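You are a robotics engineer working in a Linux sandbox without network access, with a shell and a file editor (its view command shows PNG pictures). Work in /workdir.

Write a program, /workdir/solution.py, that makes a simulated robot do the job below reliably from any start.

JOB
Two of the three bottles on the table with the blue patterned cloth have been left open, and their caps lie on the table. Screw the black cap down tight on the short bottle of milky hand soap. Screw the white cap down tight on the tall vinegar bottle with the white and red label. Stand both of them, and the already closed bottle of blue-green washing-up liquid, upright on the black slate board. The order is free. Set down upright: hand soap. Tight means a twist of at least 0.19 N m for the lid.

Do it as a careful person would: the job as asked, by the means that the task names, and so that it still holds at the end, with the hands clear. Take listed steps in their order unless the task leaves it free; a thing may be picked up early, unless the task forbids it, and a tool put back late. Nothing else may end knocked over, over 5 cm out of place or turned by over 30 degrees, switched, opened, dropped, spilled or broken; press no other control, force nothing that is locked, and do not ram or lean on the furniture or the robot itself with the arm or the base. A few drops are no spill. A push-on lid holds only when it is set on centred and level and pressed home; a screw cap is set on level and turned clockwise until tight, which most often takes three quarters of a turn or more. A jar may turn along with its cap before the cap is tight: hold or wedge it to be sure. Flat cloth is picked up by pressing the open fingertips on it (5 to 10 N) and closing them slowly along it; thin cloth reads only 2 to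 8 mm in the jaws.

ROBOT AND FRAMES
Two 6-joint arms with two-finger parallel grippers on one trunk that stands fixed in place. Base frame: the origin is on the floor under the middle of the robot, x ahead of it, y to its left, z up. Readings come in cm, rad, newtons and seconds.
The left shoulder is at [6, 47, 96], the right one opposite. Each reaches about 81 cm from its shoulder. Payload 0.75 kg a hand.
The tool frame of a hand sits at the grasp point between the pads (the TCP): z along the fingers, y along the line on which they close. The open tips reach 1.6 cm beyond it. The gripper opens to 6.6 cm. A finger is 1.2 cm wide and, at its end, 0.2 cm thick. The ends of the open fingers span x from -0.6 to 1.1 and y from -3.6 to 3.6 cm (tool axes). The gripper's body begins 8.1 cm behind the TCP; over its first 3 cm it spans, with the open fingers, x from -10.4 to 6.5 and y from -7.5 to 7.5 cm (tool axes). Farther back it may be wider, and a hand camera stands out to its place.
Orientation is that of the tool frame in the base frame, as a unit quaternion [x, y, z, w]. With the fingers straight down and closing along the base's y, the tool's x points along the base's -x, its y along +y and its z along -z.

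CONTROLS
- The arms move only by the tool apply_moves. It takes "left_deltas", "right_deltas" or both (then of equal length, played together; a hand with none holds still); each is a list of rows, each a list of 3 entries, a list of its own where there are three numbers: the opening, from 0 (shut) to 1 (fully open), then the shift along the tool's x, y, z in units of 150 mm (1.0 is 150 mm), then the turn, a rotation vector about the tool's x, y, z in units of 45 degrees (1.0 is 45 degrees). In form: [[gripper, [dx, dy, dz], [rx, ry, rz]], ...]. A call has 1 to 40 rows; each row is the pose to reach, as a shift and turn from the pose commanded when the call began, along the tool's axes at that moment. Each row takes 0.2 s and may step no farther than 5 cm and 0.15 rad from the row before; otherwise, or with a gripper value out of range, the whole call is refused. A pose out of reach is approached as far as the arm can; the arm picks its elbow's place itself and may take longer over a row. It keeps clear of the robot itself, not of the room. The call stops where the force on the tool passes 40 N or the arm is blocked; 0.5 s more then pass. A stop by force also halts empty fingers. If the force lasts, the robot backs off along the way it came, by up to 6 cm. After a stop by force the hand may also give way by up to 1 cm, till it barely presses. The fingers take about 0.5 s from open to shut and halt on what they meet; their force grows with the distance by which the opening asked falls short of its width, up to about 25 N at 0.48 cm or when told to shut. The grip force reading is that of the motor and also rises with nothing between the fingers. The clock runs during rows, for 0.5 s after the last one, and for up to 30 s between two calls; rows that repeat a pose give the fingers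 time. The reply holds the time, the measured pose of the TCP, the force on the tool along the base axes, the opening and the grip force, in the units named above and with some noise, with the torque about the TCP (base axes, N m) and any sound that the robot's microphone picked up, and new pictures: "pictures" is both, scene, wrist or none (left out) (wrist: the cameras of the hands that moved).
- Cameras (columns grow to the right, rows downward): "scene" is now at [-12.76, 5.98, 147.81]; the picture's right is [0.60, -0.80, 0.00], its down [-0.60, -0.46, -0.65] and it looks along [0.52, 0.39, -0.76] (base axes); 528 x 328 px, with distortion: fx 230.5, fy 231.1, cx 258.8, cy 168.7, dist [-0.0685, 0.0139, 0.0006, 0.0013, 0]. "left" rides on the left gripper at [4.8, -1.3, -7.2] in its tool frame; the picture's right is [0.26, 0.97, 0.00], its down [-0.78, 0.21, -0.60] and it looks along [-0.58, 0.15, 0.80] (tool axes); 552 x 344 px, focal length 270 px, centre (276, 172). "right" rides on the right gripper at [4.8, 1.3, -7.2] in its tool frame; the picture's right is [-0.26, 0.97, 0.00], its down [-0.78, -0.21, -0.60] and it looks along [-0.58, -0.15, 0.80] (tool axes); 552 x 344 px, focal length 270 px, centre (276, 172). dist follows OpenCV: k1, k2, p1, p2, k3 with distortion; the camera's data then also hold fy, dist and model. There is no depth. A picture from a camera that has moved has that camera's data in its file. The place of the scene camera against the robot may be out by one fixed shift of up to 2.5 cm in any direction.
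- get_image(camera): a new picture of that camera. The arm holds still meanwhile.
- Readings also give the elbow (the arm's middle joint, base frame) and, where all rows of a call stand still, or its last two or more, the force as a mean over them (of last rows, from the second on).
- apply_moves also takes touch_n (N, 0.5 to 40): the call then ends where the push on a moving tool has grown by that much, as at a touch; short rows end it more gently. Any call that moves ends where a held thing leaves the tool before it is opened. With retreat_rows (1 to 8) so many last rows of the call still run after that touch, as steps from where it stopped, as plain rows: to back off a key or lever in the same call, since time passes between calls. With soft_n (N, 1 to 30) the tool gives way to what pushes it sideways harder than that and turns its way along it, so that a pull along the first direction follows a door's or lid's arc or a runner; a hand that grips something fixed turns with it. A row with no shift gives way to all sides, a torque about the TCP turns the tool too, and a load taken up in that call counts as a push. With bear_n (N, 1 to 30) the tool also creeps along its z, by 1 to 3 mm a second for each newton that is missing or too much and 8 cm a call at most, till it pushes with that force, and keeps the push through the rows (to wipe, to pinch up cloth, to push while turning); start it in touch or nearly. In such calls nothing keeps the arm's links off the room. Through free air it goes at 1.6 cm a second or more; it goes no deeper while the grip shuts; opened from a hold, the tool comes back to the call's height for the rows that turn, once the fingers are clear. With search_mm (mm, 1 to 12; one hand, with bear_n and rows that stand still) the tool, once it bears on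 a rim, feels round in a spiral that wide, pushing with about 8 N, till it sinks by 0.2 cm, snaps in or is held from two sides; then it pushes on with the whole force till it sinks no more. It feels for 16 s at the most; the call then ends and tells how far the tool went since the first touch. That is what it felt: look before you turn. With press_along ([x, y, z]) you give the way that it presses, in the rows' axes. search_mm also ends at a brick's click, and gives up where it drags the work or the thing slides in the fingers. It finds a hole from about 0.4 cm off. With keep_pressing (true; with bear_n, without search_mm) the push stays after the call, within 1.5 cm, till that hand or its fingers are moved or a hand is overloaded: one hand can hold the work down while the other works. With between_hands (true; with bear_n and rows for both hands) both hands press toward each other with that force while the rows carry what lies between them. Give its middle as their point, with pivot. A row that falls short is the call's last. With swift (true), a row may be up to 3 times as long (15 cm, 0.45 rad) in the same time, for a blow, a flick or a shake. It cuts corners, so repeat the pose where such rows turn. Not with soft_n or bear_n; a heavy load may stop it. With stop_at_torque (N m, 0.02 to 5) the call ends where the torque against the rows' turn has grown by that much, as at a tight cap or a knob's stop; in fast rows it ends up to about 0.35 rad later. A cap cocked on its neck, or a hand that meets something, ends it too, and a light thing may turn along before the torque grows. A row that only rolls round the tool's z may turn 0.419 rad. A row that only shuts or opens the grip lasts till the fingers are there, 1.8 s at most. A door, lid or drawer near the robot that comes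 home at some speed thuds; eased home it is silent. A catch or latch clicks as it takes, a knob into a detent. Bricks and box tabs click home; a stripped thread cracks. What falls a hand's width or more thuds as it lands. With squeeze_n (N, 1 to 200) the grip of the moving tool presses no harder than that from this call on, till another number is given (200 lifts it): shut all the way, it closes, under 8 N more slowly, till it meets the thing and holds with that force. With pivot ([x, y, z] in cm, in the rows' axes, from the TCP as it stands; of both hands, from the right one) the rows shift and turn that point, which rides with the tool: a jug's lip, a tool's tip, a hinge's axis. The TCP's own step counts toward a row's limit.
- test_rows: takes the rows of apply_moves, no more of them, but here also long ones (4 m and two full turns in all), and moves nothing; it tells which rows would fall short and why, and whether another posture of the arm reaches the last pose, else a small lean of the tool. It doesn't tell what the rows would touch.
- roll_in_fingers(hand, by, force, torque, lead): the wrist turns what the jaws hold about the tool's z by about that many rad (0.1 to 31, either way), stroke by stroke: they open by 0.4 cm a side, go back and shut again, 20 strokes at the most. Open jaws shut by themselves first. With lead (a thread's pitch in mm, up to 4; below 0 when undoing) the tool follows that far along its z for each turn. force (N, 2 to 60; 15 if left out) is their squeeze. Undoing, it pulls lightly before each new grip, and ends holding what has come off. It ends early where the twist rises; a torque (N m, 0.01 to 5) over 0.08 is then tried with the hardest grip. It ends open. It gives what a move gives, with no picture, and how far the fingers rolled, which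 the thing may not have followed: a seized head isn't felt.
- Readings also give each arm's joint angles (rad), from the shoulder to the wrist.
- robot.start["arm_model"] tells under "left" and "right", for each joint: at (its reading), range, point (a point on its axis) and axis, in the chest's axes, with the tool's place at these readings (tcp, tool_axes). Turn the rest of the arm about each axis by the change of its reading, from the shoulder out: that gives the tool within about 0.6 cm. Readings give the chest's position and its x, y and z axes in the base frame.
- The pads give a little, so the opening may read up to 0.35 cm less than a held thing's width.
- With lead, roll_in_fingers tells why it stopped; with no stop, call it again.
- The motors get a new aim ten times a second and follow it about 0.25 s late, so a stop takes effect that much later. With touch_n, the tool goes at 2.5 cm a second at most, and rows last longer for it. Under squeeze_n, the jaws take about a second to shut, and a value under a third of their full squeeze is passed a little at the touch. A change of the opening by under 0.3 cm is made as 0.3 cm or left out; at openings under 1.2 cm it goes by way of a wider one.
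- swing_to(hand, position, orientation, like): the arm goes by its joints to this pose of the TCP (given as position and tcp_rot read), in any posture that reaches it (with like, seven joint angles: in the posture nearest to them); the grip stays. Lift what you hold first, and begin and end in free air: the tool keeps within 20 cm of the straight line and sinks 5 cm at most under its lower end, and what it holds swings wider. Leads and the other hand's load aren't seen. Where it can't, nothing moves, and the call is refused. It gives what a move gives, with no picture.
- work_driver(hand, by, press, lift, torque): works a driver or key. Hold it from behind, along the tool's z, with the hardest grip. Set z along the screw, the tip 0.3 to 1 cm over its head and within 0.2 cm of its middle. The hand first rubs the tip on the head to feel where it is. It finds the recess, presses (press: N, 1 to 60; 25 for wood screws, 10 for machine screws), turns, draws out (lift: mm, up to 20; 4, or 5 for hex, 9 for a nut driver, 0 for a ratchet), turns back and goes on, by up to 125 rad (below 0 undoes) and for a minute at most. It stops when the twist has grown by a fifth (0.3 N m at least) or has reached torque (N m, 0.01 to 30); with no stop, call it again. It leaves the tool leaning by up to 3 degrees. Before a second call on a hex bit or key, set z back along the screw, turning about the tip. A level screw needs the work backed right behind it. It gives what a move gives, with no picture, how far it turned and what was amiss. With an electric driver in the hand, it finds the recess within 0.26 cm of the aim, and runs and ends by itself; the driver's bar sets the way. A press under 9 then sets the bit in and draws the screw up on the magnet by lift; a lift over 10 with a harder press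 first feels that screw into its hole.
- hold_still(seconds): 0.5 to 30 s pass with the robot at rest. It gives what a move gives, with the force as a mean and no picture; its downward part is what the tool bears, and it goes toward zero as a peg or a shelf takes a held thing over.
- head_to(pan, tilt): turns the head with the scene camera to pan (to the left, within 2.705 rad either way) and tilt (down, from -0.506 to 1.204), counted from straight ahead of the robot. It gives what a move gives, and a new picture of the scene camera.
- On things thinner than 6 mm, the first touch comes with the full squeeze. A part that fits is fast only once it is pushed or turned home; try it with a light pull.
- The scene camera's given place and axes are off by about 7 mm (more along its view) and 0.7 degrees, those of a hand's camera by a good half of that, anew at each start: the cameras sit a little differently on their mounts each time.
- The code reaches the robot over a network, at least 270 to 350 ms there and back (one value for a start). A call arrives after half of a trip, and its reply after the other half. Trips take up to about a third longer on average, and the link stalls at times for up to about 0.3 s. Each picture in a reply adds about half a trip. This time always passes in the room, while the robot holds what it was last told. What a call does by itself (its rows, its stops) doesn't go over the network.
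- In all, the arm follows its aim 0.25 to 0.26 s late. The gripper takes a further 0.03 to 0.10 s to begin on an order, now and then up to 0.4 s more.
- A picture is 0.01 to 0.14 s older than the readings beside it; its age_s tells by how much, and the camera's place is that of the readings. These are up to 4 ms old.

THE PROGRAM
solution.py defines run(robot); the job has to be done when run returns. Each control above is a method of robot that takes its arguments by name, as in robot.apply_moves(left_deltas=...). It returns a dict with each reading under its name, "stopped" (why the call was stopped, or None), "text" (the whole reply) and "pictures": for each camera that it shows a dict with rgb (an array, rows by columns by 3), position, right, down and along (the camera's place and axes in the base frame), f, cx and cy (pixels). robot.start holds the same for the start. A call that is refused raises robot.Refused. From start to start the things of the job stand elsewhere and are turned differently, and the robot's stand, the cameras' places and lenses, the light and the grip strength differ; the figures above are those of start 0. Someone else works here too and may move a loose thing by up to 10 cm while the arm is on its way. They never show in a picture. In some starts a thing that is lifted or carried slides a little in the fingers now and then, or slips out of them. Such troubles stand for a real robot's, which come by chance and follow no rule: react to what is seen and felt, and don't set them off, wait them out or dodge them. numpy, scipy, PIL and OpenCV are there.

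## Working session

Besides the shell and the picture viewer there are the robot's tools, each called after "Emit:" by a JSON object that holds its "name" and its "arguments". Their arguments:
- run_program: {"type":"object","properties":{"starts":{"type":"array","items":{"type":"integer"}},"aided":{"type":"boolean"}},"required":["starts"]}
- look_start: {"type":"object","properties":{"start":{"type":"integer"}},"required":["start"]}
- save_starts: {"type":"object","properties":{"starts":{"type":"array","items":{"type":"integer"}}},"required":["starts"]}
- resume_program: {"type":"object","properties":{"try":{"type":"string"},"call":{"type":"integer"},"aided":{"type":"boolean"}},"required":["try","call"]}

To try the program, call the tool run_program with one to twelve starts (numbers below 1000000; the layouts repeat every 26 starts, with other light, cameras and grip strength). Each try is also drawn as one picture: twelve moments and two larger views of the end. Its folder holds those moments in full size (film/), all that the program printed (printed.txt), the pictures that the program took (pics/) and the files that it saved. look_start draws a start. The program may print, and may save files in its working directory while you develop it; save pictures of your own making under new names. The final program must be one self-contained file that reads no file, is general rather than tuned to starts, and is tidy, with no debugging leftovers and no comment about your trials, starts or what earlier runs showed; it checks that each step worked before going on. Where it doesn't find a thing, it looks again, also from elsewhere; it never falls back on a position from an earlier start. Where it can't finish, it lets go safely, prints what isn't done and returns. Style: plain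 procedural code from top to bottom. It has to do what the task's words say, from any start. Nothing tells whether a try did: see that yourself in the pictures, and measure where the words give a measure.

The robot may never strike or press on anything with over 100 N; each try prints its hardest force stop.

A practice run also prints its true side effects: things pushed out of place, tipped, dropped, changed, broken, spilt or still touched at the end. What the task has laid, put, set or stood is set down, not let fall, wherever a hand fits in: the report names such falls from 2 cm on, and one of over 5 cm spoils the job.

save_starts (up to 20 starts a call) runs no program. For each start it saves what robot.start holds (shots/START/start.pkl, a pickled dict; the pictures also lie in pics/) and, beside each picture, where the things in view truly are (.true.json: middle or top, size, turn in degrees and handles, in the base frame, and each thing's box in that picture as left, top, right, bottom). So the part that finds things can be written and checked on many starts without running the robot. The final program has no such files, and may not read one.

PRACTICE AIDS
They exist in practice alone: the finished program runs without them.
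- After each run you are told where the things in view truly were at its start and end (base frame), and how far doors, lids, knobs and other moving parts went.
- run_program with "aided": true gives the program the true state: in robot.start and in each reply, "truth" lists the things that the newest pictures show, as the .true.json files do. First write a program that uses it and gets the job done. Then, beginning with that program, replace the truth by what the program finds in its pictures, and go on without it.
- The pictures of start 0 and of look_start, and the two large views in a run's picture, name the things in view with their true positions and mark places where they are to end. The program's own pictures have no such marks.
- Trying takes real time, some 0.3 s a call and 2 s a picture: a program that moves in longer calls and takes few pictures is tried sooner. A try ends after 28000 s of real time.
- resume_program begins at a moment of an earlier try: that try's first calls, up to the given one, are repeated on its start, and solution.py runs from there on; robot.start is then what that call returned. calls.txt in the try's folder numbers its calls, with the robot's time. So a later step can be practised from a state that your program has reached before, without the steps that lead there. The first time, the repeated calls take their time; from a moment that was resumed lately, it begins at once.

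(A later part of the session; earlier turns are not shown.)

```bash
cd /workdir/dev; cat p4_detect.py p5_plan.py
```

```text
# ---------------------------------------------------------------- finding things

# Colours as ranges of log brightness and of log red over green, and the most log blue over green.
DARK = (2.0, 4.4, -0.2, 0.4, 0.5)
WHITE = (4.5, 6.0, -0.2, 0.3, 0.16)
GREY = (2.0, 6.0, -0.2, 0.4, 0.3)
CREAM = (4.0, 6.0, -0.15, 0.28, 0.16)
PALE = (4.3, 6.0, -0.38, -0.02, 0.1)
RED_OR_LABEL = (2.5, 6.0, -0.15, 2.0, 0.5)
# What shows of each thing: upright cylinders as radius, bottom, top, colour and kind.
LOOKS = {
    "washing-up liquid": [(1.5, 18.5, 20.1, PALE, "solid"), (2.0, 0.5, 9.5, PALE, "filled")],
    "hand soap": [(3.1, 0.2, 6.2, CREAM, "solid")],
    "vinegar": [(2.45, 0.2, 9.2, RED_OR_LABEL, "solid"), (1.5, 24.8, 25.2, CREAM, "ring")],
    "black cap": [(1.5, 0, 1.6, DARK, "solid")],
    "white cap": [(1.5, 0, 1.6, WHITE, "solid")],
}
CAP_FROM_NEAR = [(1.5, 0, 1.6, GREY, "solid")]
ROUND = np.linspace(-np.pi, np.pi, 24, endpoint=False) + np.pi / 24


def colours_at(view, points):
    """Log colours where the points fall in the picture; NaN where they are hidden."""
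    if "log" not in view:
        view["log"] = np.log(cv2.GaussianBlur(view["rgb"].astype(np.float32), (0, 0), 0.6) + 6)
        view["log"][view["mask"] < 255] = np.nan
    pixels = project(view, points).astype(np.float32)
    return cv2.remap(view["log"], pixels, None, cv2.INTER_LINEAR, borderValue=(np.nan,) * 3)


def in_sight(view, point):
    return bool(np.isfinite(colours_at(view, point[None, None])).all())


def likeness(colours, colour):
    red, green, blue = np.moveaxis(colours, -1, 0)
    margins = [(green - colour[0]) / 0.4, (colour[1] - green) / 0.4, (red - green - colour[2]) / 0.1,
               (colour[3] - red + green) / 0.1, (colour[4] - blue + green) / 0.1]
    return np.clip(np.min(margins, axis=0) + 0.7, 0, 1)


def contrast(a, b):
    d = a - b
    return np.tanh((d[..., 1] / 0.4) ** 2 + ((d[..., 0] - d[..., 1:].mean(-1)) / 0.25) ** 2)


def outline(view, feet, radius, bottom, top):
    """Points and outward normals along the outline of an upright cylinder on each foot."""
    toward = view["t"][:2] - feet[:, :2]
    flank = np.arccos(np.minimum(radius / np.linalg.norm(toward, axis=1, keepdims=True), 1))
    angles, heights = ROUND + 0 * flank, np.where(np.abs(ROUND) < flank, bottom, top)
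    if top - bottom > 2:
        rungs = np.where(flank > 0.8, np.linspace(bottom, top, 6)[1:-1], top)
        angles = np.c_[angles, flank + 0 * rungs, -flank + 0 * rungs]
        heights = np.c_[heights, rungs, rungs]
    angles = angles + np.arctan2(toward[:, 1:], toward[:, :1])
    normals = np.stack([np.cos(angles), np.sin(angles), 0 * angles], -1)
    return feet[:, None] + radius * normals + heights[..., None] * UP, normals


def support(view, feet, part, reach):
    """For each foot: the share of a part's outline that the picture bears out, and that it shows."""
    radius, bottom, top, colour, kind = part
    points, normals = outline(view, feet, radius, bottom, top)
    pixel = np.linalg.norm(points - view["t"], axis=-1, keepdims=True) / view["lens"][0, 0]
    step = normals * np.maximum(reach, 1.3 * pixel)
    outside = colours_at(view, points + step)
    if top - bottom < 2:
        points = outline(view, feet, radius, top, top)[0]
    core = colours_at(view, points - 0.7 * radius * normals)
    if kind == "ring":
        inside = colours_at(view, points - 0.15 * normals)
        fit = likeness(inside, colour) * contrast(inside, core)
    else:
        inside = colours_at(view, points - step)
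        fit = likeness(inside, colour) * likeness(core, colour)
    if kind != "filled":
        fit *= contrast(inside, outside)
    seen = np.isfinite(fit).mean(1)
    return np.nan_to_num(fit).mean(1) ** 2 / (seen + 1e-6), seen


def scores(views, feet, parts, reach):
    """How well the pictures bear out all parts of a thing on each foot."""
    total = 1.0
    for part in parts:
        shown, seen = np.sum([support(view, feet, part, reach) for view in views], axis=0)
        total = total * shown / np.maximum(seen + 0.12 * (len(views) - 1), 0.6)
    return total ** (1 / len(parts))


def grid(centre, half, step):
    x, y = np.meshgrid(*(c + np.arange(-h, h + 1e-6, step) for c, h in zip(centre, half)))
    return np.c_[x.ravel(), y.ravel(), np.zeros(x.size)]


def looks_of(name):
    if name in state["capped"] and name in CAP_OF:
        return [LOOKS[name][0], (1.5, MOUTH[name] - 1.2, MOUTH[name] + 0.4, GREY, "solid")]
    return LOOKS[name]


def best_foot(parts, views, feet):
    """The likeliest of the feet for a thing with these parts, refined, and its score."""
    feet = feet + floor_at(feet)[:, None] * UP
    if len(feet) > 2000:
        tops = np.array([likeness(colours_at(view, feet[None] + parts[0][2] * UP), parts[0][3])[0]
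                         for view in views])
        feet = feet[np.argsort(-np.nansum(tops, 0) / (np.isfinite(tops).sum(0) + 1))[:4000]]
    rough = scores(views, feet, parts, 0.3)
    feet = feet[rough.argmax()] + grid((0, 0), (0.4, 0.4), 0.05)
    fine = scores(views, feet, parts, 0.12)
    return feet[fine >= 0.95 * fine.max()].mean(0), rough.max()


def find_thing(name, views):
    """Search the whole cloth, but favour the place where the thing was last seen."""
    foot, score = best_foot(looks_of(name), views, grid((51, state["middle"]), (33, 40), 0.42))
    if name in things:
        near, near_score = best_foot(looks_of(name), views, grid(things[name], (2.1, 2.1), 0.3))
        if near_score > 0.65 * score:
            return near, near_score
    return foot, score


def find_slate(views):
    """The pose of the slate that best covers the dark part of the cloth, and its score."""
    pitch, box = 0.5, cloth_box()
    dark, count = 0.0, 0.3
    for view in views:
        rgb, seen = from_above(view, view["rgb"], state["table"] + SLATE[2], box, pitch)
        dark = dark + seen * (2 * likeness(np.log(cv2.blur(rgb, (2, 2), anchor=(0, 0)) + 6.0), DARK) - 1)
        count = count + seen
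    spots = grid((0, 0), (20, 20), pitch)[:, :2]
    best = (-1.0, None)
    for yaw in np.radians(np.arange(-89, 91, 1.5)):
        gap = (np.abs(spots @ turn(2, yaw)[:2, :2]) - SLATE[:2] / 2).max(1).reshape(81, 81)
        template = np.clip(-gap / 0.3, -1, 1) * (gap < 2.5)
        match = cv2.filter2D(dark / count, -1, template / np.abs(template).sum(), borderType=cv2.BORDER_CONSTANT)
        score, spot = cv2.minMaxLoc(match)[1::2]
        if score > best[0]:
            best = score, (np.array(spot) * pitch + box[::2], yaw)
    return best[::-1]


# Edges as arcs round an upright axis: radius, height, and the span of angles from the near side.
CAP_EDGES = [(1.45, 0.0, 0, 70), (1.40, 1.6, 0, 70), (1.44, 1.55, 110, 180)]
RING_EDGES = [(1.47, -0.2, 0, 80), (1.47, 0.2, 100, 180), (1.27, 0.2, 0, 80), (1.27, -0.2, 100, 180)]


def edge_strength(view, centres, axes, edges, width):
    """How much the colour changes across the edges, for each centre and direction of the axis."""
    radius, height, angle = np.array([(r, h, sign * a) for r, h, first, last in edges for sign in (-1, 1)
                                      for a in np.radians(np.arange(first + 4, last, 8))]).T[..., None]
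    across = np.cross(axes, view["t"] - centres)
    across /= np.linalg.norm(across, axis=1, keepdims=True)
    normals = np.cos(angle) * np.cross(across, axes)[:, None] + np.sin(angle) * across[:, None]
    points = centres[:, None] + height * axes[:, None] + radius * normals
    step = normals * width * np.linalg.norm(view["t"] - centres[0]) / view["lens"][0, 0]
    change = colours_at(view, points + step) - colours_at(view, points - step)
    strength = np.tanh(np.linalg.norm(change, axis=-1) / 0.6)
    return np.nansum(strength, 1) / (np.isfinite(strength).sum(1) + 10)


def fit_edges(view, centre, frame, edges, spread):
    """Fit a shift along the frame's axes and a lean about its y; returns them and the edges' strength."""
    best, spread = np.zeros(4), np.array(spread)
    for scale, width in ((1.0, 2.5), (0.3, 1.5), (0.15, 1.0), (0.08, 1.0)):
        trials = best + scale * spread * state["random"].uniform(-1, 1, (3000, 4))
        axes = turn(1, trials[:, 3])[..., 2] @ frame.T
        strength = edge_strength(view, centre + trials[:, :3] @ frame.T, axes, edges, width)
        best = trials[(strength - 0.03 * ((trials / spread) ** 2).sum(1)).argmax()]
    return best, strength.max()


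def find_held_cap(view, hand):
    """The middle of the held cap's lower rim in the tool's axes, and its lean; masks the cap out."""
    tcp, axes = tool_pose(hand)
    frame = axes @ turn(0, np.pi)
    fit, strength = fit_edges(view, tcp + CAP_GRIP * axes[:, 2], frame, CAP_EDGES, [0.6, 0.3, 0.5, 0.25])
    note('held cap', fit, strength)
    rim = tcp + CAP_GRIP * axes[:, 2] + frame @ fit[:3]
    corners = [[1.6 * np.cos(a), 1.6 * np.sin(a), z] for a in ROUND for z in (0, 1.6)]
    pixels = project(view, rim + corners @ (frame @ turn(1, fit[3])).T)
    cv2.fillConvexPoly(view["mask"], cv2.convexHull(pixels.astype(np.int32)), 0)
    del view["log"]
    return (rim - tcp) @ axes, fit[3]


def find_top(view, name):
    """Refine a bottle's place by its cap or by the ring on its neck. True if that was seen."""
    below, edges = (1.1, CAP_EDGES) if name in state["capped"] else (1.95, RING_EDGES)
    centre = things[name] + (MOUTH[name] - below) * UP
    fit, strength = fit_edges(view, centre, np.eye(3), edges, [1.2, 1.2, 0.35, 0.001])
    note('top', name, fit, strength)
    if strength > 0.35:
        things[name] = things[name] + fit[:3] * [1, 1, 0]
    return strength > 0.35


# ---------------------------------------------------------------- planning

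# Each thing as stacked cylinders (radius, top) and, for bottles, the heights that matter.
SHAPES = {
    "washing-up liquid": [(3.8, 13.0), (2.7, 15.0), (1.5, 20.1)],
    "hand soap": [(3.2, 10.5), (2.4, 12.2), (1.5, 16.2)],
    "vinegar": [(2.5, 18.5), (1.5, 27.2)],
    "black cap": [(1.5, 1.6)],
    "white cap": [(1.5, 1.6)],
}
NECK_GRIP = {"washing-up liquid": 17.1, "hand soap": 14.3, "vinegar": 22.8}
BODY_GRIP = {"hand soap": 7.5, "vinegar": 14.0}
MOUTH = {"washing-up liquid": 19.6, "hand soap": 15.8, "vinegar": 26.8}
CAP_OF = {"hand soap": "black cap", "vinegar": "white cap"}
CAP_GRIP = 1.85
HOLD_PITCH = 0.42
STROKE = 2.8
# The task's 0.19 N m, and what the wrist's friction adds to its reading.
TIGHT = 0.19 + 0.08
SURVEY_TARGETS = [(34, 0), (60, 0), (34, -15), (34, 15), (42, -8), (58, 8), (42, 8)]
SLATE = np.array([33.0, 13.0, 1.8])
TRUNK_FRONT, TRUNK_TOP = 17.5, 84.0
# The gripper as balls (x, y, z, radius) in the tool's axes; a finger's y counts from its inner face.
FINGER_BALLS = np.array([[0.2, 0.1, 1.0, 0.8], [0.2, 0.4, -0.5, 1.3], [0.1, 0.9, -2.2, 1.8],
                         [1.2, 1.2, -4.0, 1.8], [-1.2, 1.2, -4.0, 1.8], [0, 1.4, -6.2, 2.2]])
HAND_BALLS = np.array([[0, y, -8.7, 2.9] for y in (-5.6, -2.8, 0, 2.8, 5.6)]
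                      + [[5.2, -1.4, -7.7, 1.4], [-1, 0, -11.6, 3.2], [-5, 0, -12, 2.2],
                         [-8.7, 0, -11.6, 3.2], [0, 0, -15.5, 3.8], [0, 0, -20, 3.8]])
TRAVEL = np.array([50, 50, 35, 15, 15, 8])
SAFE = 3.0
YAWS = np.radians(np.arange(-150, 151, 10))


def grip_height(name):
    """Where a bottle is carried: by its neck, or by its cap where that covers the neck."""
    return MOUTH[name] - 0.4 if name == "hand soap" and name in state["capped"] else NECK_GRIP[name]


def balls(hand, q, gap):
    """Centres and radii of the balls that stand for the arm at each row of joint angles."""
    tcp, axes, elbow, wrist = forward(hand, q)
    finger = FINGER_BALLS + [0, gap / 2, 0, 0]
    tool = np.vstack([finger, finger * [1, -1, 1, 1], HAND_BALLS * [1, SIDE[hand], 1, 1]])
    centres = [tcp[:, None] + tool[:, :3] @ np.swapaxes(axes, 1, 2),
               np.linspace(elbow, wrist, 7, endpoint=False, axis=1),
               np.linspace(elbow, arms[hand]["shoulder"], 4, axis=1)[:, 1:-1]]
    return np.concatenate(centres, 1), np.r_[tool[:, 3], [4.5], [3.2] * 6, [4.5] * 2]


def beyond(*gaps):
    return np.sqrt(sum(np.maximum(gap, 0) ** 2 for gap in gaps))


def on_slate(points):
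    """Coordinates along the slate from its near end, and across it from its middle line."""
    centre, yaw = state["slate"]
    return (points[..., :2] - centre) @ turn(2, yaw)[:2, :2] + [SLATE[0] / 2, 0]


def slate_gaps(points):
    return np.moveaxis(np.abs(on_slate(points) - [SLATE[0] / 2, 0]) - SLATE[:2] / 2, -1, 0)


def free_distance(points, ignore=()):
    """How far points are from the table, the trunk, the chairs and the things."""
    x, y, z = np.moveaxis(points, -1, 0)
    height = z - state["table"]
    distances = [beyond(x - TRUNK_FRONT, z - TRUNK_TOP),
                 beyond(CLOTH_WIDTH / 2 + 5 - np.abs(y - state["middle"]), height - 12)]
    if "table" not in ignore:
        distances.append(height)
    if state["unsure"]:
        distances.append(beyond(23 - x, height - 27.5))
    if state["slate"]:
        distances.append(beyond(*slate_gaps(points), height - SLATE[2]))
    for name, foot in things.items():
        if name not in ignore:
            aside = np.hypot(x - foot[0], y - foot[1])
            distances += [beyond(aside - radius, z - foot[2] - top) for radius, top in SHAPES[name]]
    return np.min(distances, axis=0)


def within_reach(hand, q):
    """Well inside the joints' ranges, neither stretched out nor with the wrist straight or folded."""
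    arm = arms[hand]
    return (np.all((q > arm["low"] + 0.14) & (q < arm["high"] - 0.14), -1)
            & (q[..., 2] - arm["crank"] > 0.75) & (q[..., 4] > 0.33) & (q[..., 4] < 1.76))


def strain(hand, q):
    return 40 * np.maximum(1.05 - (q[..., 2] - arms[hand]["crank"]), 0) + 20 * np.maximum(0.55 - q[..., 4], 0)


def clearance(hand, q, ignore=(), gap=OPEN):
    """The arm's least distance from everything else, the other arm included."""
    centres, radii = balls(hand, q, gap)
    distances = free_distance(centres, ignore)
    if "other arm" not in ignore:
        other = OTHER[hand]
        others, sizes = balls(other, joints(other)[None], finger_gap(other))
        for centre, size in zip(others[0], sizes):
            distances = np.minimum(distances, np.linalg.norm(centres - centre, axis=-1) - size)
    return (distances - radii).min(1)


def room(hand, q, ignore=(), gap=OPEN):
    """The clearance for joint angles of any shape, and -9 where they are out of reach."""
    result = np.full(q.shape[:-1], -9.0)
    good = within_reach(hand, q)
    if good.any():
        result[good] = clearance(hand, q[good], ignore, gap)
    return result


def crowding(distance):
    """The cost of coming so near to something; infinite where it is too near."""
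    return np.where(distance > 0.7, 3 * np.maximum(3.5 - distance, 0) ** 2, np.inf)


def rest_pose(hand):
    return inverse(hand, [27, SIDE[hand] * 46, 113], tool_axes(0.0, 1.35))


def inward(hand, points):
    """The level direction from points toward the shoulder."""
    way = (arms[hand]["shoulder"] - points) * [1, 1, 0]
    return way / np.linalg.norm(way, axis=-1, keepdims=True)


def route(hand, goal, margin, ignore=()):
    """A free path of joint angles from where the arm is to the goal, or None."""
    ends, gap = np.array([joints(hand), goal]), finger_gap(hand)
    tips, axes = forward(hand, ends)[:2]
    vias = np.vstack([inverse(hand, tips + up * UP + back * inward(hand, tips) - out * axes[..., 2], axes)
                      for up in (0, 5, 11, 18, 27) for back in (0, 8, 18) for out in (0, 6)])
    vias = np.vstack([vias, np.c_[vias[:, :3], vias.reshape(-1, 2, 6)[:, ::-1].reshape(-1, 6)[:, 3:]]])
    nodes = np.vstack([ends, rest_pose(hand), vias[room(hand, vias, ignore, gap) > margin]])
    lengths = np.linalg.norm((nodes[:, None] - nodes) * TRAVEL, axis=-1) + 6
    at_ends, passed = clearance(hand, ends, ignore, gap) - 0.3, set()
    for _ in range(600):
        before = csgraph.dijkstra(lengths, indices=0, return_predecessors=True)[1]
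        if before[1] < 0:
            break
        chain = [1]
        while chain[0]:
            chain.insert(0, before[chain[0]])
        for a, b in set(zip(chain, chain[1:])) - passed:
            q = np.linspace(nodes[a], nodes[b], int(lengths[a, b] / 1.5))
            away = np.linalg.norm(forward(hand, q)[0][:, None] - tips, axis=-1)
            if np.all(clearance(hand, q, ignore, gap) > np.minimum(margin, (at_ends + 0.15 * away).min(1))):
                passed.add((a, b))
            else:
                lengths[a, b] = 0
        if passed.issuperset(zip(chain, chain[1:])):
            return nodes[chain[1:]]
    return None


def viewpoints(hand, target):
    """Free postures in which the hand's camera looks at the target; steep ones for calibrating."""
    yaw, pitch, roll, distance = state["random"].uniform(
        [-np.pi, 0.75 if state["calibrated"] else 0.95, -np.pi, 40], [np.pi, DOWN, np.pi, 56], (3000, 4)).T
    aim = tool_axes(yaw, pitch, roll)
    axes = aim @ turn(1, 0.25)
    q = inverse(hand, target - distance[:, None] * aim[..., 2] - axes @ arms[hand]["mount"][0], axes)
    q = q[within_reach(hand, q) & (strain(hand, q) < 5) & (np.abs(q[:, 3]) < 1.7)]
    return q[room(hand, q) > SAFE + 1]


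def way_out(axes):
    """The line on which a hand leaves a bottle and comes at it: back, and a little up."""
    return 0.25 * UP - axes[..., 2]


def side_joints(hand, points, yaws, pitch, back=0.0):
    """Joint angles that reach for points from the side, with the hand's camera on top."""
    axes = tool_axes(yaws, pitch, np.pi)
    return inverse(hand, points + back * way_out(axes), axes)


def entry_cost(hand, points, yaws, pitch, ignore):
    """The cost of reaching in from the side, or of drawing back from there."""
    q = np.array([side_joints(hand, points, yaws, pitch, back) for back in (0, 3, 6, 8.5)])
    cost = crowding(room(hand, q, ("table", *ignore)).min(0)) + strain(hand, q).max(0)
    return np.where(np.abs(np.diff(q, axis=0)).max((0, -1)) < 0.7, cost, np.inf)


def floor_at(points):
    return state["table"] + SLATE[2] * (beyond(*slate_gaps(points)) == 0)


def carry_height(points):
    """The foot's height on the way: just over the cloth, and just over the slate near that."""
    return state["table"] + 2.2 + SLATE[2] * np.clip((11 - beyond(*slate_gaps(points))) / 5, 0, 1)


def standing_room(name, feet, ignore=()):
    """The gap between a thing on each foot and the other things."""
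    gaps = [feet[..., 0] - TRUNK_FRONT, CLOTH_WIDTH / 2 - 6 - np.abs(feet[..., 1] - state["middle"])]
    gaps += [np.linalg.norm((feet - foot)[..., :2], axis=-1) - SHAPES[other][0][0]
             for other, foot in things.items() if other not in (name, *ignore)]
    return np.min(gaps, axis=0) - SHAPES[name][0][0]


def plan_carry(hand, name, pitch, feet, wish, held_yaw=None):
    """The cheapest low way for a bottle over a grid of feet, to an end whose cost is wish.

    Returns the cost and the way as rows of x, y and the hand's yaw."""
    lifted = np.dstack([feet[..., :2], carry_height(feet) + grip_height(name)])[:, :, None]
    q = side_joints(hand, lifted, YAWS, pitch)
    cost = (crowding(room(hand, q, ("table", name), 3.0)) + strain(hand, q)
            + crowding(standing_room(name, feet))[..., None])
    free = np.isfinite(cost)
    nodes, q, cost = np.argwhere(free), q[free], cost[free]
    places, yaws = feet[nodes[:, 0], nodes[:, 1]], YAWS[nodes[:, 2]]
    starts = np.nonzero(np.linalg.norm((places - things[name])[:, :2], axis=1) < 0.1)[0]
    if held_yaw is None:
        entry = entry_cost(hand, things[name] + grip_height(name) * UP, yaws[starts], pitch, [name])
    else:
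        entry = np.where(np.abs(yaws[starts] - held_yaw) < 0.2, 0, np.inf)
    if not np.isfinite(entry).any():
        return np.inf, None
    a, b = spatial.cKDTree(nodes).query_pairs(1.8, output_type="ndarray").T
    lengths = np.linalg.norm(nodes[a] - nodes[b], axis=1) * (0.4 + 0.08 * (cost[a] + cost[b]))
    lengths[np.abs(q[a] - q[b]).max(1) > 0.7] = np.inf
    count = len(nodes)
    graph = sparse.coo_matrix((np.r_[lengths, entry + 1], (np.r_[a, starts], np.r_[b, [count] * len(starts)])),
                              (count + 1, count + 1))
    total, before = csgraph.dijkstra(graph, False, count, True)
    total = total[:-1] + wish[nodes[:, 0], nodes[:, 1]]
    ends = np.isfinite(total)
    total[ends] += entry_cost(hand, places[ends] + grip_height(name) * UP, yaws[ends], pitch, [name])
    if not np.isfinite(total).any():
        return np.inf, None
    chain = [total.argmin()]
    while before[chain[0]] != count:
        chain.insert(0, before[chain[0]])
    return total.min(), np.c_[places[chain, :2], yaws[chain]]


def feet_around(name):
    """A grid of places to stand on that runs through the thing's own."""
    x, y = things[name][:2]
    x, y = np.meshgrid(np.arange(21 + (x - 21) % 1.5, 84, 1.5),
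                       np.arange(-33 + (y - state["middle"] + 33) % 1.5, 33, 1.5) + state["middle"])
    return np.dstack([x, y, floor_at(np.dstack([x, y]))])


def plan_move(name, wish_for):
    """The best hand, pitch and way to bring a bottle to a place of the wished kind, or None."""
    feet = feet_around(name)
    wish = wish_for(name, feet)
    plans = [(*plan_carry(hand, name, pitch, feet, wish), hand, pitch)
             for hand in HANDS for pitch in (0.3, 0.65)]
    cost, way, hand, pitch = min(plans, key=lambda plan: plan[0])
    return None if way is None else {"cost": cost, "way": way, "hand": hand, "pitch": pitch}


def slate_margin(name, feet):
    return -slate_gaps(feet).max(0) - SHAPES[name][0][0]


def slate_places(name, feet):
    """Inside the slate's edges, and far enough out to leave room for the bottles to come."""
    widths = [2 * SHAPES[other][0][0] for other in NECK_GRIP
              if other != name and slate_margin(other, things[other]) < 0]
    along, across = np.moveaxis(on_slate(feet), -1, 0)
    spare = (along - SHAPES[name][0][0] - sum(widths)) / (len(widths) + 1)
    cost = 14 * len(widths) * np.maximum(3.2 - spare, 0) ** 2 + 0.3 * across ** 2
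    margin = slate_margin(name, feet)
    cost += crowding(margin + 0.7) + crowding(standing_room(name, feet))
    return np.where(margin > 0.6, cost, np.inf)


def cloth_places(name, feet):
    """Open places on the cloth."""
    return (crowding(beyond(*slate_gaps(feet)) - SHAPES[name][0][0])
            + crowding(standing_room(name, feet) / 2.5) + 0.5 * np.abs(feet[..., 1]))


def top_joints(hand, point, roll):
    """Joint angles with the fingers straight down at a point and the wrist rolled so."""
    q = inverse(hand, point, tool_axes(0.0, DOWN) + np.zeros(np.shape(point)[:-1] + (3, 3)))
    q = np.array(np.broadcast_arrays(*np.moveaxis(q[..., :5], -1, 0), roll))
    return np.moveaxis(q, 0, -1)


def plan_pick(hand, cap):
    """The cost of taking a cap from above, and the best roll of the wrist for it."""
    rolls = np.linspace(-2.8, 2.8, 29)
    q = np.array([top_joints(hand, things[cap] + (CAP_GRIP + up) * UP, rolls) for up in (0, 4, 8)])
    cost = (crowding(room(hand, q, ("table", "other arm", cap), 5.0).min(0)) + strain(hand, q).max(0)
            + 0.3 * np.abs(rolls))
    cost = np.nan_to_num(cost, nan=np.inf, posinf=np.inf)
    return cost.min(), rolls[cost.argmin()]


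def plan_hold(hand, name, feet):
    """For each foot: the cost of holding the bottle by its body, and the best yaw for it."""
    cost = entry_cost(hand, feet[..., None, :] + BODY_GRIP[name] * UP, YAWS, HOLD_PITCH,
                      [name, "other arm"])
    return cost.min(-1), YAWS[cost.argmin(-1)]


def work_cost(hand, name, foot):
    """The cost of capping a bottle on this foot with this hand while the other holds it."""
    q = np.array([top_joints(hand, foot + (MOUTH[name] + up) * UP, np.linspace(-2.8, 2.8, 15))
                  for up in (0.5, 3.5)])
    cost = crowding(room(hand, q, (name, "other arm"), 4.5).min()) + strain(hand, q).max()
    if not np.isfinite(cost):
        return np.inf
    stood, things[name] = things[name], foot
    cost += plan_hold(OTHER[hand], name, foot)[0]
    if name not in state["capped"]:
        cost += plan_pick(hand, CAP_OF[name])[0]
    things[name] = stood
    return cost


def work_places(name, feet):
    """Places on the cloth where one hand can hold the bottle and the other can cap it."""
    cost = crowding(beyond(*slate_gaps(feet)) - SHAPES[name][0][0]) + crowding(standing_room(name, feet))
    reach = np.array([np.linalg.norm((feet - arms[hand]["shoulder"])[..., :2], axis=-1) for hand in HANDS])
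    cost[(reach.min(0) > 54) | (reach.max(0) > 76)] = np.inf
    for i, j in np.argwhere(np.isfinite(cost)):
        cost[i, j] += work_cost(HANDS[reach[:, i, j].argmin()], name, feet[i, j])
    return cost
```

```bash
cd /workdir/dev; cat p6_act.py devhook.py offl.py
```

```text
# ---------------------------------------------------------------- looking

def take_view(hand):
    """A picture from the hand's camera, with the other arm masked out."""
    stand(hand, pictures="wrist")
    view, other = new_view(state["reply"], hand), OTHER[hand]
    centres, radii = balls(other, joints(other)[None], finger_gap(other))
    depths = (centres[0] - view["t"]) @ view["R"][:, 2]
    for pixel, depth, radius in zip(project(view, centres[0]), depths, radii):
        if depth > radius + 2 and not arms[other]["load"]:
            cv2.circle(view["mask"], pixel.astype(int).tolist(), int(view["lens"][0, 0] * radius / depth), 0, -1)
    return view


def go(hand, goal, ignore=()):
    for margin, step in ((SAFE, 3.5), (2.0, 2.0), (1.2, 1.2)):
        path = route(hand, goal, margin, ignore)
        if path is not None:
            return follow(hand, path, step)
    raise RuntimeError(f"the {hand} arm has no free way")


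def rest(hand):
    if np.abs(joints(hand) - rest_pose(hand)).max() > 0.08:
        go(hand, rest_pose(hand))


def rise(hand):
    """Lift the hand over the top of all bottles, wherever they may stand."""
    tcp, axes = tool_pose(hand)
    path = [joints(hand)]
    for _ in range(20):
        centres, radii = balls(hand, path[-1][None], OPEN)
        if (centres[0, :, 2] - radii).min() > state["table"] + 30:
            break
        tcp = tcp + 2 * UP + 0.4 * inward(hand, tcp)
        q = inverse(hand, tcp, axes)
        smooth = within_reach(hand, q) and np.abs(q - path[-1]).max() < 0.3
        path.append(q if smooth else path[-1] - [0, 0.04, 0, 0, 0, 0])
    if len(path) > 1:
        follow(hand, path[1:], 2.0)


def survey(hand, targets):
    """Views of the targets from postures that differ as much as they can."""
    chosen = [joints(hand)]
    for target in targets:
        q = viewpoints(hand, target)
        if len(q):
            apart = np.linalg.norm((q[:, None] - chosen) * [2, 2, 2, 1, 1.5, 0.5], axis=-1).min(1)
            chosen.append(q[apart.argmax()])
    views = []
    for q in sorted(chosen[1:], key=lambda q: q[5]):
        go(hand, q)
        views.append(take_view(hand))
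    rest(hand)
    return views


def look_around(targets):
    """Survey with both hands, keeping them over all that may stand on the table."""
    state["unsure"] = True
    for hand in HANDS:
        rest(hand)
    views = survey("left", targets) + survey("right", targets)
    state["unsure"] = False
    return views


def locate_cloth():
    for hand in HANDS:
        follow(hand, rest_pose(hand))
    for pan, tilt in ((0.0, 0.9), (0.2, 0.8), (-0.2, 1.0)):
        middle = find_cloth(new_view(call("head_to", pan=pan, tilt=tilt), "scene"))
        if middle is not None:
            state["middle"] = middle
            return
    raise RuntimeError("the blue cloth is not to be seen")


def locate_things():
    """Find the slate, the bottles and the loose caps; the first time, also calibrate the arms."""
    targets = [foot + SHAPES[name][-1][1] / 2 * UP for name, foot in things.items()]
    targets += [np.array([x, state["middle"] + y, TABLE]) for x, y in SURVEY_TARGETS]
    views = look_around(targets[:6 if things else None])
    if not state["calibrated"]:
        state["calibrated"] = calibrate(views)
        note('calibrated', state["calibrated"], state['middle'], state['table'], state['dbg2'])
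        if not state["calibrated"]:
            raise RuntimeError("the cloth's pattern is too faint to go by")
    slate, score = find_slate(views)
    note('slate', slate[0], np.degrees(slate[1]), score)
    if score < 0.3:
        raise RuntimeError("the slate is not to be seen")
    state["slate"] = slate
    in_use = [CAP_OF.get(name) for name in state["capped"]] + [arms[hand]["load"] for hand in HANDS]
    for name in SHAPES:
        if name not in in_use:
            foot, score = find_thing(name, views)
            note('found', name, foot, score)
            if score < 0.12:
                raise RuntimeError(f"the {name} is not to be seen")
            things[name] = foot


def confirm(name, hand):
    """Refine a thing's place from near by; fails if it is no longer there."""
    view = take_view(hand)
    top_in_sight = name in MOUTH and in_sight(view, things[name] + MOUTH[name] * UP)
    parts, least = (looks_of(name)[:1 + top_in_sight], 0.2) if name in MOUTH else (CAP_FROM_NEAR, 0.6)
    foot, score = best_foot(parts, [view], grid(things[name], (4.5, 4.5), 0.3))
    note('confirm', name, foot - things[name], score, top_in_sight)
    if score < least or np.linalg.norm(foot - things[name]) > 1.7:
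        raise RuntimeError(f"the {name} is not where it was")
    things[name] = foot
    if top_in_sight:
        find_top(view, name)


# ---------------------------------------------------------------- handling bottles

def shut_on(hand, name, least, most):
    gap = set_grip(hand, 0, 3)
    note('gripped', name, gap, tool_pose(hand)[0] - things.get(name, 0))
    if not least < gap < most:
        raise RuntimeError(f"the {hand} hand has no proper hold of the {name}")
    arms[hand]["load"] = name


def let_go(hand, opening):
    arms[hand]["load"] = None
    set_grip(hand, opening, 2)


def reach_in(hand, name, height, yaw, pitch, short=0.0):
    """Come at a bottle from the side with open fingers, and look at it again on the way."""
    axes = tool_axes(yaw, pitch, np.pi)
    arms[hand]["grip"] = 1.0
    go(hand, side_joints(hand, things[name] + height * UP, yaw, pitch, 8.0))
    confirm(name, hand)
    slide(hand, things[name] + height * UP + 4.5 * way_out(axes), axes, tolerance=(0.4, 0.6))
    confirm(name, hand)
    slide(hand, things[name] + height * UP - short * axes[:, 2], axes, 1.0, (0.25, 0.3))


def draw_back(hand):
    let_go(hand, OPEN)
    tcp, axes = tool_pose(hand)
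    slide(hand, tcp + 8 * way_out(axes), axes, 1.2)


def set_down(hand, rows):
    """Lower the bottle until it bears on what is under it."""
    stand(hand, rows, bear_n=3, press_along=(-UP @ tool_pose(hand)[1]).tolist())


def move_bottle(name, plan):
    hand, pitch, way = plan["hand"], plan["pitch"], plan["way"]
    note('move', name, hand, pitch, way[0], way[-1], plan['cost'])
    rest(OTHER[hand])
    reach_in(hand, name, grip_height(name), way[0, 2], pitch)
    shut_on(hand, name, 1.0, 3.3)
    way[0, :2] = things[name][:2]
    way[1:-1] = (way[:-2] + 2 * way[1:-1] + way[2:]) / 4
    path = side_joints(hand, np.c_[way[:, :2], carry_height(way) + grip_height(name)], way[:, 2], pitch)
    follow(hand, path[0], 0.7)
    settle(hand, path[0], (0.6, 0.6))
    for k in range(1, len(path), 7):
        follow(hand, path[k:k + 7], 1.5)
        note('carry', name, finger_gap(hand), tool_pose(hand)[0] - forward(hand, path[k:k + 7][-1])[0])
    take_view(hand)
    foot = np.r_[way[-1, :2], floor_at(way[-1])]
    descend(hand, foot + grip_height(name) * UP, tool_axes(way[-1, 2], pitch, np.pi), (1.5, 0.8))
    set_down(hand, 8)
    note('down', name, tool_pose(hand)[0] - foot - grip_height(name) * UP, finger_gap(hand))
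    things[name] = np.r_[tool_pose(hand)[0][:2], foot[2]]
    draw_back(hand)
    confirm(name, hand)


# ---------------------------------------------------------------- handling caps

def pick_cap(hand, cap):
    roll = plan_pick(hand, cap)[1]
    arms[hand]["grip"] = 5.0 / OPEN
    go(hand, top_joints(hand, things[cap] + (CAP_GRIP + 6) * UP, roll))
    confirm(cap, hand)
    point, axes = forward(hand, top_joints(hand, things[cap] + CAP_GRIP * UP, roll))[:2]
    descend(hand, point, axes, (3.0, 2.0, 1.3, 0.65, 0))
    shut_on(hand, cap, 2.7, 3.1)
    del things[cap]
    slide(hand, point + 4 * UP, axes)


def put_cap_down(hand):
    """Lay the cap that a hand still holds on a free place."""
    cap = arms[hand]["load"]
    choices = []
    for foot in grid((31, state["middle"] + 14 * SIDE[hand]), (6, 12), 3.0) + state["table"] * UP:
        things[cap] = foot
        cost, roll = plan_pick(hand, cap)
        choices.append((cost + cloth_places(cap, foot), roll, foot))
    cost, roll, foot = min(choices, key=lambda choice: choice[0])
    del things[cap]
    point, axes = forward(hand, top_joints(hand, foot + CAP_GRIP * UP, roll))[:2]
    go(hand, top_joints(hand, point + 5 * UP, roll))
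    descend(hand, point, axes, (2.5, 1.5, 0.7))
    stand(hand, 6, bear_n=3)
    let_go(hand, 5.0)
    things[cap] = foot
    slide(hand, point + 5 * UP, axes)


def above_neck(hand, name):
    """Joint angles from which the hand's camera sees the neck past the held cap."""
    point, roll = things[name] + (MOUTH[name] + CAP_GRIP + 3.2) * UP, STROKE * SIDE[hand]
    return top_joints(hand, point - 1.5 * forward(hand, top_joints(hand, point, roll))[1][:, 0], roll)


def set_cap_on(hand, name):
    """Hook the cap's lower edge over the neck and draw it across until it sinks. True if it did."""
    view = take_view(hand)
    rim, lean = find_held_cap(view, hand)
    if not find_top(view, name):
        return False
    level = forward(hand, above_neck(hand, name))[1]
    low_side = 1 if lean > 0.05 else -1
    axes = level @ turn(1, lean - 0.16 * low_side)
    centred = things[name] + MOUTH[name] * UP - axes @ rim
    descend(hand, centred + (0.05 + 0.3 * low_side) * level[:, 0], axes, (3.0, 2.2, 1.5, 0.8))
    for rows, across in ((4, 0.6 if low_side > 0 else 0.4), (1, 0.35), (1, 0.35), (1, -0.3)):
        shares = np.r_[np.zeros(rows), np.linspace(0.2, 1, 5), np.ones(4)]
        shifts = np.outer(shares, -low_side * across * level[:, 0] @ axes)
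        apply_rows(hand, shifts, 0 * shifts, bear_n=3)
        note('set', name, (tool_pose(hand)[0] - centred) @ level, lids(name))
        if centred[2] - tool_pose(hand)[0][2] > 0.6:
            return True
    slide(hand, tool_pose(hand)[0] + 2.5 * UP, axes, 0.7)
    return False


def twist(hand, angle, step, **options):
    """Roll the hand clockwise about the cap; True if nothing stopped it."""
    turns = np.outer(np.linspace(0, angle, int(abs(angle) / step) + 2)[1:], [0, 0, 1])
    return apply_rows(hand, 0 * turns, turns, **options)


def stroke_left(hand):
    return STROKE + SIDE[hand] * joints(hand)[5]


def leave_cap(hand, name):
    let_go(hand, 4.6)
    follow(hand, top_joints(hand, things[name] + (MOUTH[name] + 3.6) * UP, joints(hand)[5]), 1.2)


def take_cap_on_neck(hand, name):
    """Roll back and take the cap on the bottle by its middle, for a new stroke."""
    if stroke_left(hand) < 2 * STROKE - 0.3:
        twist(hand, stroke_left(hand) - 2 * STROKE, 0.38)
    find_top(take_view(hand), name)
    note('cap on neck', name, lids(name))
    q = top_joints(hand, things[name] + (MOUTH[name] + 0.7) * UP, joints(hand)[5])
    descend(hand, *forward(hand, q)[:2], (2.1, 1.4, 0.7, 0))
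    gap = set_grip(hand, 0, 3)
    note('regripped', name, gap)
    if gap < 0.6:
        state["capped"].remove(name)
        raise RuntimeError(f"the {CAP_OF[name]} has fallen off")
    return gap > 2.7


def tighten(hand):
    """Turn on in small steps through the seal to the thread's end. True if the twist stays high."""
    twists = []
    while len(twists) < 5:
        twist(hand, 0.1, 0.06)
        twists.append(state["reply"][hand + "_moment"][2])
        if twists[-1] > 0.5 or (len(twists) > 1 and max(twists[-2:]) < TIGHT):
            break
    note('tighten', np.array(twists), finger_gap(hand))
    return np.mean(twists[-2:]) > TIGHT and finger_gap(hand) > 2.6


def screw_down(hand, name):
    """Turn the cap stroke by stroke until it is tight."""
    for _ in range(5):
        if take_cap_on_neck(hand, name):
            tight, before = False, stroke_left(hand)
            while not tight and stroke_left(hand) > 0.8:
                if twist(hand, stroke_left(hand) - 0.3, 0.14, bear_n=2, stop_at_torque=0.15):
                    break
                tight = tighten(hand)
            state["turned"][name] += before - stroke_left(hand)
            note('turned', name, state["turned"][name], tight, tool_pose(hand)[0] - things[name], lids(name))
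            if tight and state["turned"][name] > 3.5:
                return leave_cap(hand, name)
            if tight:
                # So early a stop means that the cap is cocked: turn it back until it lies level.
                twist(hand, stroke_left(hand) - 2 * STROKE, 0.14)
                state["turned"][name] -= before - stroke_left(hand)
        leave_cap(hand, name)
    raise RuntimeError(f"the {CAP_OF[name]} does not come tight")


def cap_bottle(name, hand):
    """Close a bottle with one hand while the other holds it."""
    holder = OTHER[hand]
    note('cap', name, hand)
    rest(holder)
    if name not in state["capped"]:
        pick_cap(hand, CAP_OF[name])
    go(hand, above_neck(hand, name))
    reach_in(holder, name, BODY_GRIP[name], plan_hold(holder, name, things[name])[1], HOLD_PITCH, 0.4)
    shut_on(holder, name, 2 * SHAPES[name][0][0] - 0.8, 2 * SHAPES[name][0][0] + 0.1)
    checkpoint('held', name=name, hand=hand)
    for _ in range(5):
        if name in state["capped"]:
            break
        follow(hand, above_neck(hand, name), 1.0)
        if set_cap_on(hand, name):
            state["capped"].add(name)
            state["turned"][name] = 0.0
    if name not in state["capped"]:
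        raise RuntimeError(f"the {CAP_OF[name]} does not go on")
    leave_cap(hand, name)
    screw_down(hand, name)
    state["tight"].add(name)
    draw_back(holder)
    rest(holder)


# ---------------------------------------------------------------- the job

def is_placed(name):
    return name in things and slate_margin(name, things[name]) > -0.3


def undone():
    return ([f"the {name} is not capped tight" for name in CAP_OF if name not in state["tight"]]
            + [f"the {name} does not stand on the slate" for name in NECK_GRIP if not is_placed(name)])


def advance(name):
    """Do the next step for one bottle; False if none can be done as things stand."""
    if name in state["tight"]:
        plan = plan_move(name, slate_places)
    else:
        cost, hand = min((work_cost(hand, name, things[name]), hand) for hand in HANDS)
        plan = plan_move(name, work_places) if cost > 10 else None
        note('work cost', name, cost, plan and plan['cost'])
        if np.isfinite(cost) and (plan is None or cost < plan["cost"] + 5):
            cap_bottle(name, hand)
            return True
    if plan:
        move_bottle(name, plan)
    return plan is not None


def make_room(names):
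    """Move a bottle out of a crowded place."""
    for name in state["random"].permutation(names):
        plan = plan_move(name, cloth_places)
        if plan and np.linalg.norm(plan["way"][-1, :2] - things[name][:2]) > 3:
            return move_bottle(name, plan)
    raise RuntimeError("no bottle can be reached")


def check_slate():
    """Look from both sides that all three bottles stand on the slate."""
    views = look_around([things[name] + MOUTH[name] / 2 * UP for name in NECK_GRIP])
    for name in NECK_GRIP:
        foot, score = best_foot(looks_of(name), views, grid(things[name], (2.4, 2.4), 0.3))
        note('final', name, foot - things[name], score, slate_margin(name, foot))
        things[name] = foot
        if score < 0.12:
            raise RuntimeError(f"the {name} is not where it was set down")


def work():
    """Look at how things stand, then go on step by step until the job is done."""
    if not state["calibrated"]:
        locate_cloth()
    locate_things()
    for hand in HANDS:
        if arms[hand]["load"]:
            put_cap_down(hand)
    checkpoint('located')
    for _ in range(14):
        names = [name for name in NECK_GRIP if name not in state["tight"] or not is_placed(name)]
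        for hand in HANDS:
            rest(hand)
        if not names:
            check_slate()
            if not undone():
                return
        elif not any(advance(name) for name in names):
            make_room(names)
        checkpoint('step')
    raise RuntimeError("the work does not get on")


def free_hands():
    """Set down a bottle that is held, let go of all but a loose cap, and lift the hands clear."""
    for hand in sorted(HANDS, key=lambda hand: tool_pose(hand)[1][2, 2]):
        if arms[hand]["load"] in NECK_GRIP:
            set_down(hand, 15)
        if tool_pose(hand)[1][2, 2] > -0.7 and tool_pose(hand)[0][2] < state["table"] + 31:
            draw_back(hand)
        elif not arms[hand]["load"]:
            let_go(hand, 5.0)
        rise(hand)


def give_up():
    """Let go of everything and park the arms."""
    free_hands()
    for hand in HANDS:
        if arms[hand]["load"]:
            put_cap_down(hand)
        rest(hand)


def run(robot):
    state.update(robot=robot, reply=robot.start, table=TABLE, middle=0.0, slate=None, unsure=True,
                 calibrated=False, capped={"washing-up liquid"}, tight={"washing-up liquid"}, turned={},
                 random=np.random.default_rng(0))
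    for hand in HANDS:
        set_up_arm(hand, robot.start)
    for attempt in range(ATTEMPTS + 1):
        try:
            if attempt == ATTEMPTS:
                give_up()
            else:
                if attempt:
                    free_hands()
                work()
            break
        except (RuntimeError, robot.Refused) as trouble:
            print(f"Trouble: {trouble}.")
            note('trouble', everything())
    print("Not done: " + "; ".join(undone()) + "." if undone() else "Done.")


# ======== development only
import pickle, traceback, time, os
np.set_printoptions(precision=2,suppress=True,linewidth=200)
SEEN={}; TR=[]; LOG=[]; BASE=[0]; REAL=([],[])
_call=call
def call(control,**a):
    t=time.time(); r=_call(control,**a); REAL[bool(r.get('pictures'))].append(time.time()-t)
    LOG.append((control,r,{k:v for k,v in a.items() if not k.endswith('deltas')}))
    if 'truth' in r:
        for t in r['truth']:
            if t['name']!='lid':
                o=SEEN.get(t['name'])
                if o is not None and np.hypot(*(np.array(t['centre'])-o)[:2])>1.5 and not any(arms[h]['load'] and t['name'].startswith(arms[h]['load'][:4]) for h in HANDS): print('   [%d] MOVED'%ncall(),t['name'],o,t['centre'])
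                SEEN[t['name']]=t['centre']
        state['truth']=r['truth']; TR.append((ncall(),r['time_s'],r['truth']))
    if r.get('stopped'): print('   [%d] stopped:'%ncall(),r['stopped'][:150])
    for l in r['text'].split('\n'):
        if 'sound' in l or 'heard' in l or 'microphone' in l: print('   [%d]'%ncall(),l)
    return r
def ncall(): return BASE[0]+len(LOG)
def fmt(a): return '%.2f'%a if isinstance(a,(float,np.floating)) else str(a)
def tr(name):
    key={'washing-up liquid':'washing-up','hand soap':'hand','vinegar':'vinegar'}.get(name)
    for t in state.get('truth',[]):
        if key and t['name'].startswith(key): return ' true %s tilt %s yaw %s'%(t['centre'],t['tilt'],t['yaw'])
    return ''
def lids(name):
    T=state.get('truth',[]); b=[t for t in T if t['name'].startswith(name[:4])]
    if not b: return ''
    b=b[0]; l=[t for t in T if t['name']=='lid']
    if not l: return ''
    l=min(l,key=lambda t:np.hypot(*(np.array(t['centre'][:2])-b['centre'][:2])))
    return 'lid %s t%s y%s'%(l['centre'],l['tilt'],l['yaw'])
def everything(): return '; '.join('%s %s t%s'%(t['name'][:5],t['centre'],t['tilt']) for t in state.get('truth',[]))
def note(*a): print('[%d %.0fs]'%(ncall(),state['reply']['time_s']),*[fmt(x) for x in a],tr(a[1]) if len(a)>1 and isinstance(a[1],str) else '')
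VIEWS=[]
_take=take_view
def take_view(hand):
    v=_take(hand)
    VIEWS.append(dict(v,mask=v['mask'].copy(),call=ncall(),truth=state['reply'].get('truth'),things=dict(things),capped=set(state['capped']),slate=state['slate'],pose=tool_pose(hand),gap=finger_gap(hand),by='/'.join(f.name for f in traceback.extract_stack()[-3:-1])))
    return v
def checkpoint(label,**k):
    print('== checkpoint',ncall(),label)
    pickle.dump(({a:b for a,b in state.items() if a not in('robot','reply')},arms,things,k),open('ckpt_%d.pkl'%ncall(),'wb'))
def restore(robot,run,n):
    s,a,t,k=pickle.load(open(f'/workdir/runs/{run}/ckpt_{n}.pkl','rb'))
    state.update(s); arms.update(a); things.update(t); state.update(robot=robot,reply=robot.start); BASE[0]=n
    return k
def dump():
    for c,r,a in LOG:
        for cam in HANDS: r.get('pictures',{}).pop(cam,None)
    pickle.dump([('start',state['robot'].start,{})]+LOG,open('log.pkl','wb'))
    pickle.dump((VIEWS,{a:b for a,b in state.items() if a!='robot'},arms),open('views.pkl','wb'))
_run=run
def main(robot): _run(robot)
def run(robot):
    t=time.time()
    try: main(robot)
    except Exception: traceback.print_exc()
    dump(); print('real',round(time.time()-t),[(len(x),round(sum(x))) for x in REAL])
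import sys,pickle,time,os,json,glob
PARTS=['p0_head','p1_kin','p2_motion','p3_vision','p4_detect','p5_plan','p6_act']
src=''.join(open(f'/workdir/dev/{p}.py').read() for p in PARTS if os.path.exists(f'/workdir/dev/{p}.py'))
exec(compile(src,'parts','exec'))
np.set_printoptions(precision=2,suppress=True,linewidth=200)
def load(run): return pickle.load(open(f'/workdir/runs/{run}/log.pkl','rb'))
def begin(L):
    state.clear(); things.clear(); state.update(reply=L[0][1],table=TABLE)
    for h in HANDS: set_up_arm(h,L[0][1])
def views_of(L,cams=HANDS):
    V=[]
    for n,(c,r,a) in enumerate(L):
        if 'left_position' in r: state['reply']=r
        if n==0: continue
        for cam in r.get('pictures',{}):
            if cam in cams: V.append(new_view(r,cam)); V[-1]['call']=n; V[-1]['truth']=r.get('truth'); V[-1]['gap']=state['reply'].get(cam+'_finger_gap')
    return V
def note(*a): print(*a)
def loadv(run):
    V,st,ar=pickle.load(open(f'/workdir/runs/{run}/views.pkl','rb')); state.clear(); state.update(st); arms.update(ar)
    for v in V:
        v['t'],v['R']=camera_pose(v,arms[v['camera']]['calibration']); v.pop('log',None)
    return V
def gam(v,g=0.75): return (255*(v['rgb'][:,:,::-1]/255.)**g).astype(np.uint8)
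def sheet(ims,cols,sc=1.0):
    ims=[cv2.resize(i,None,fx=sc,fy=sc,interpolation=cv2.INTER_AREA if sc<1 else cv2.INTER_CUBIC) for i in ims]
    while len(ims)%cols: ims.append(ims[0]*0)
    cv2.imwrite('/workdir/pics/t.png',np.vstack([np.hstack(ims[i:i+cols]) for i in range(0,len(ims),cols)]))
KEY={'washing-up liquid':'wash','hand soap':'hand','vinegar':'vine'}
HALF={'washing-up liquid':9.9,'hand soap':7.9,'vinegar':13.4}
def truths(run):
    "true feet by call number, carried forward"
    L=load(run); now={}; out={}
    for n,(c,r,a) in enumerate(L):
        T=r.get('truth')
        if T:
            for t in T:
                for k,p in KEY.items():
                    if t['name'].startswith(p): now[k]=np.array(t['centre'])-HALF[k]*UP
                if t['name'].startswith('slate'): now['slate']=np.array(t['centre'])
            for t in T:
                if t['name']=='lid' and t['centre'][2]<77:
                    c=np.array(t['centre'])-0.8*UP
                    ks=[k for k in('black cap','white cap') if k in now and np.linalg.norm(now[k]-c)<1]
                    if not ks: ks=['black cap' if c[1]>now.get('slate',[0,0])[1]+5 and 'black cap' not in now else 'white cap']
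                    now[ks[0]]=c
        out[n]=dict(now)
    return out
def gauge(V,T):
    v=[v for v in V if v['things']][0]; t=T[v['call']]
    return np.mean([v['things'][k]-t[k] for k in v['things'] if k in t],0)
def target_of(v):
    tcp,ax=v['pose']; return min(v['things'],key=lambda k:np.linalg.norm(np.cross(v['things'][k][:2].tolist()+[tcp[2]]-tcp,np.r_[ax[:2,2],0]))+0.3*np.linalg.norm((v['things'][k]-tcp)[:2]))
```

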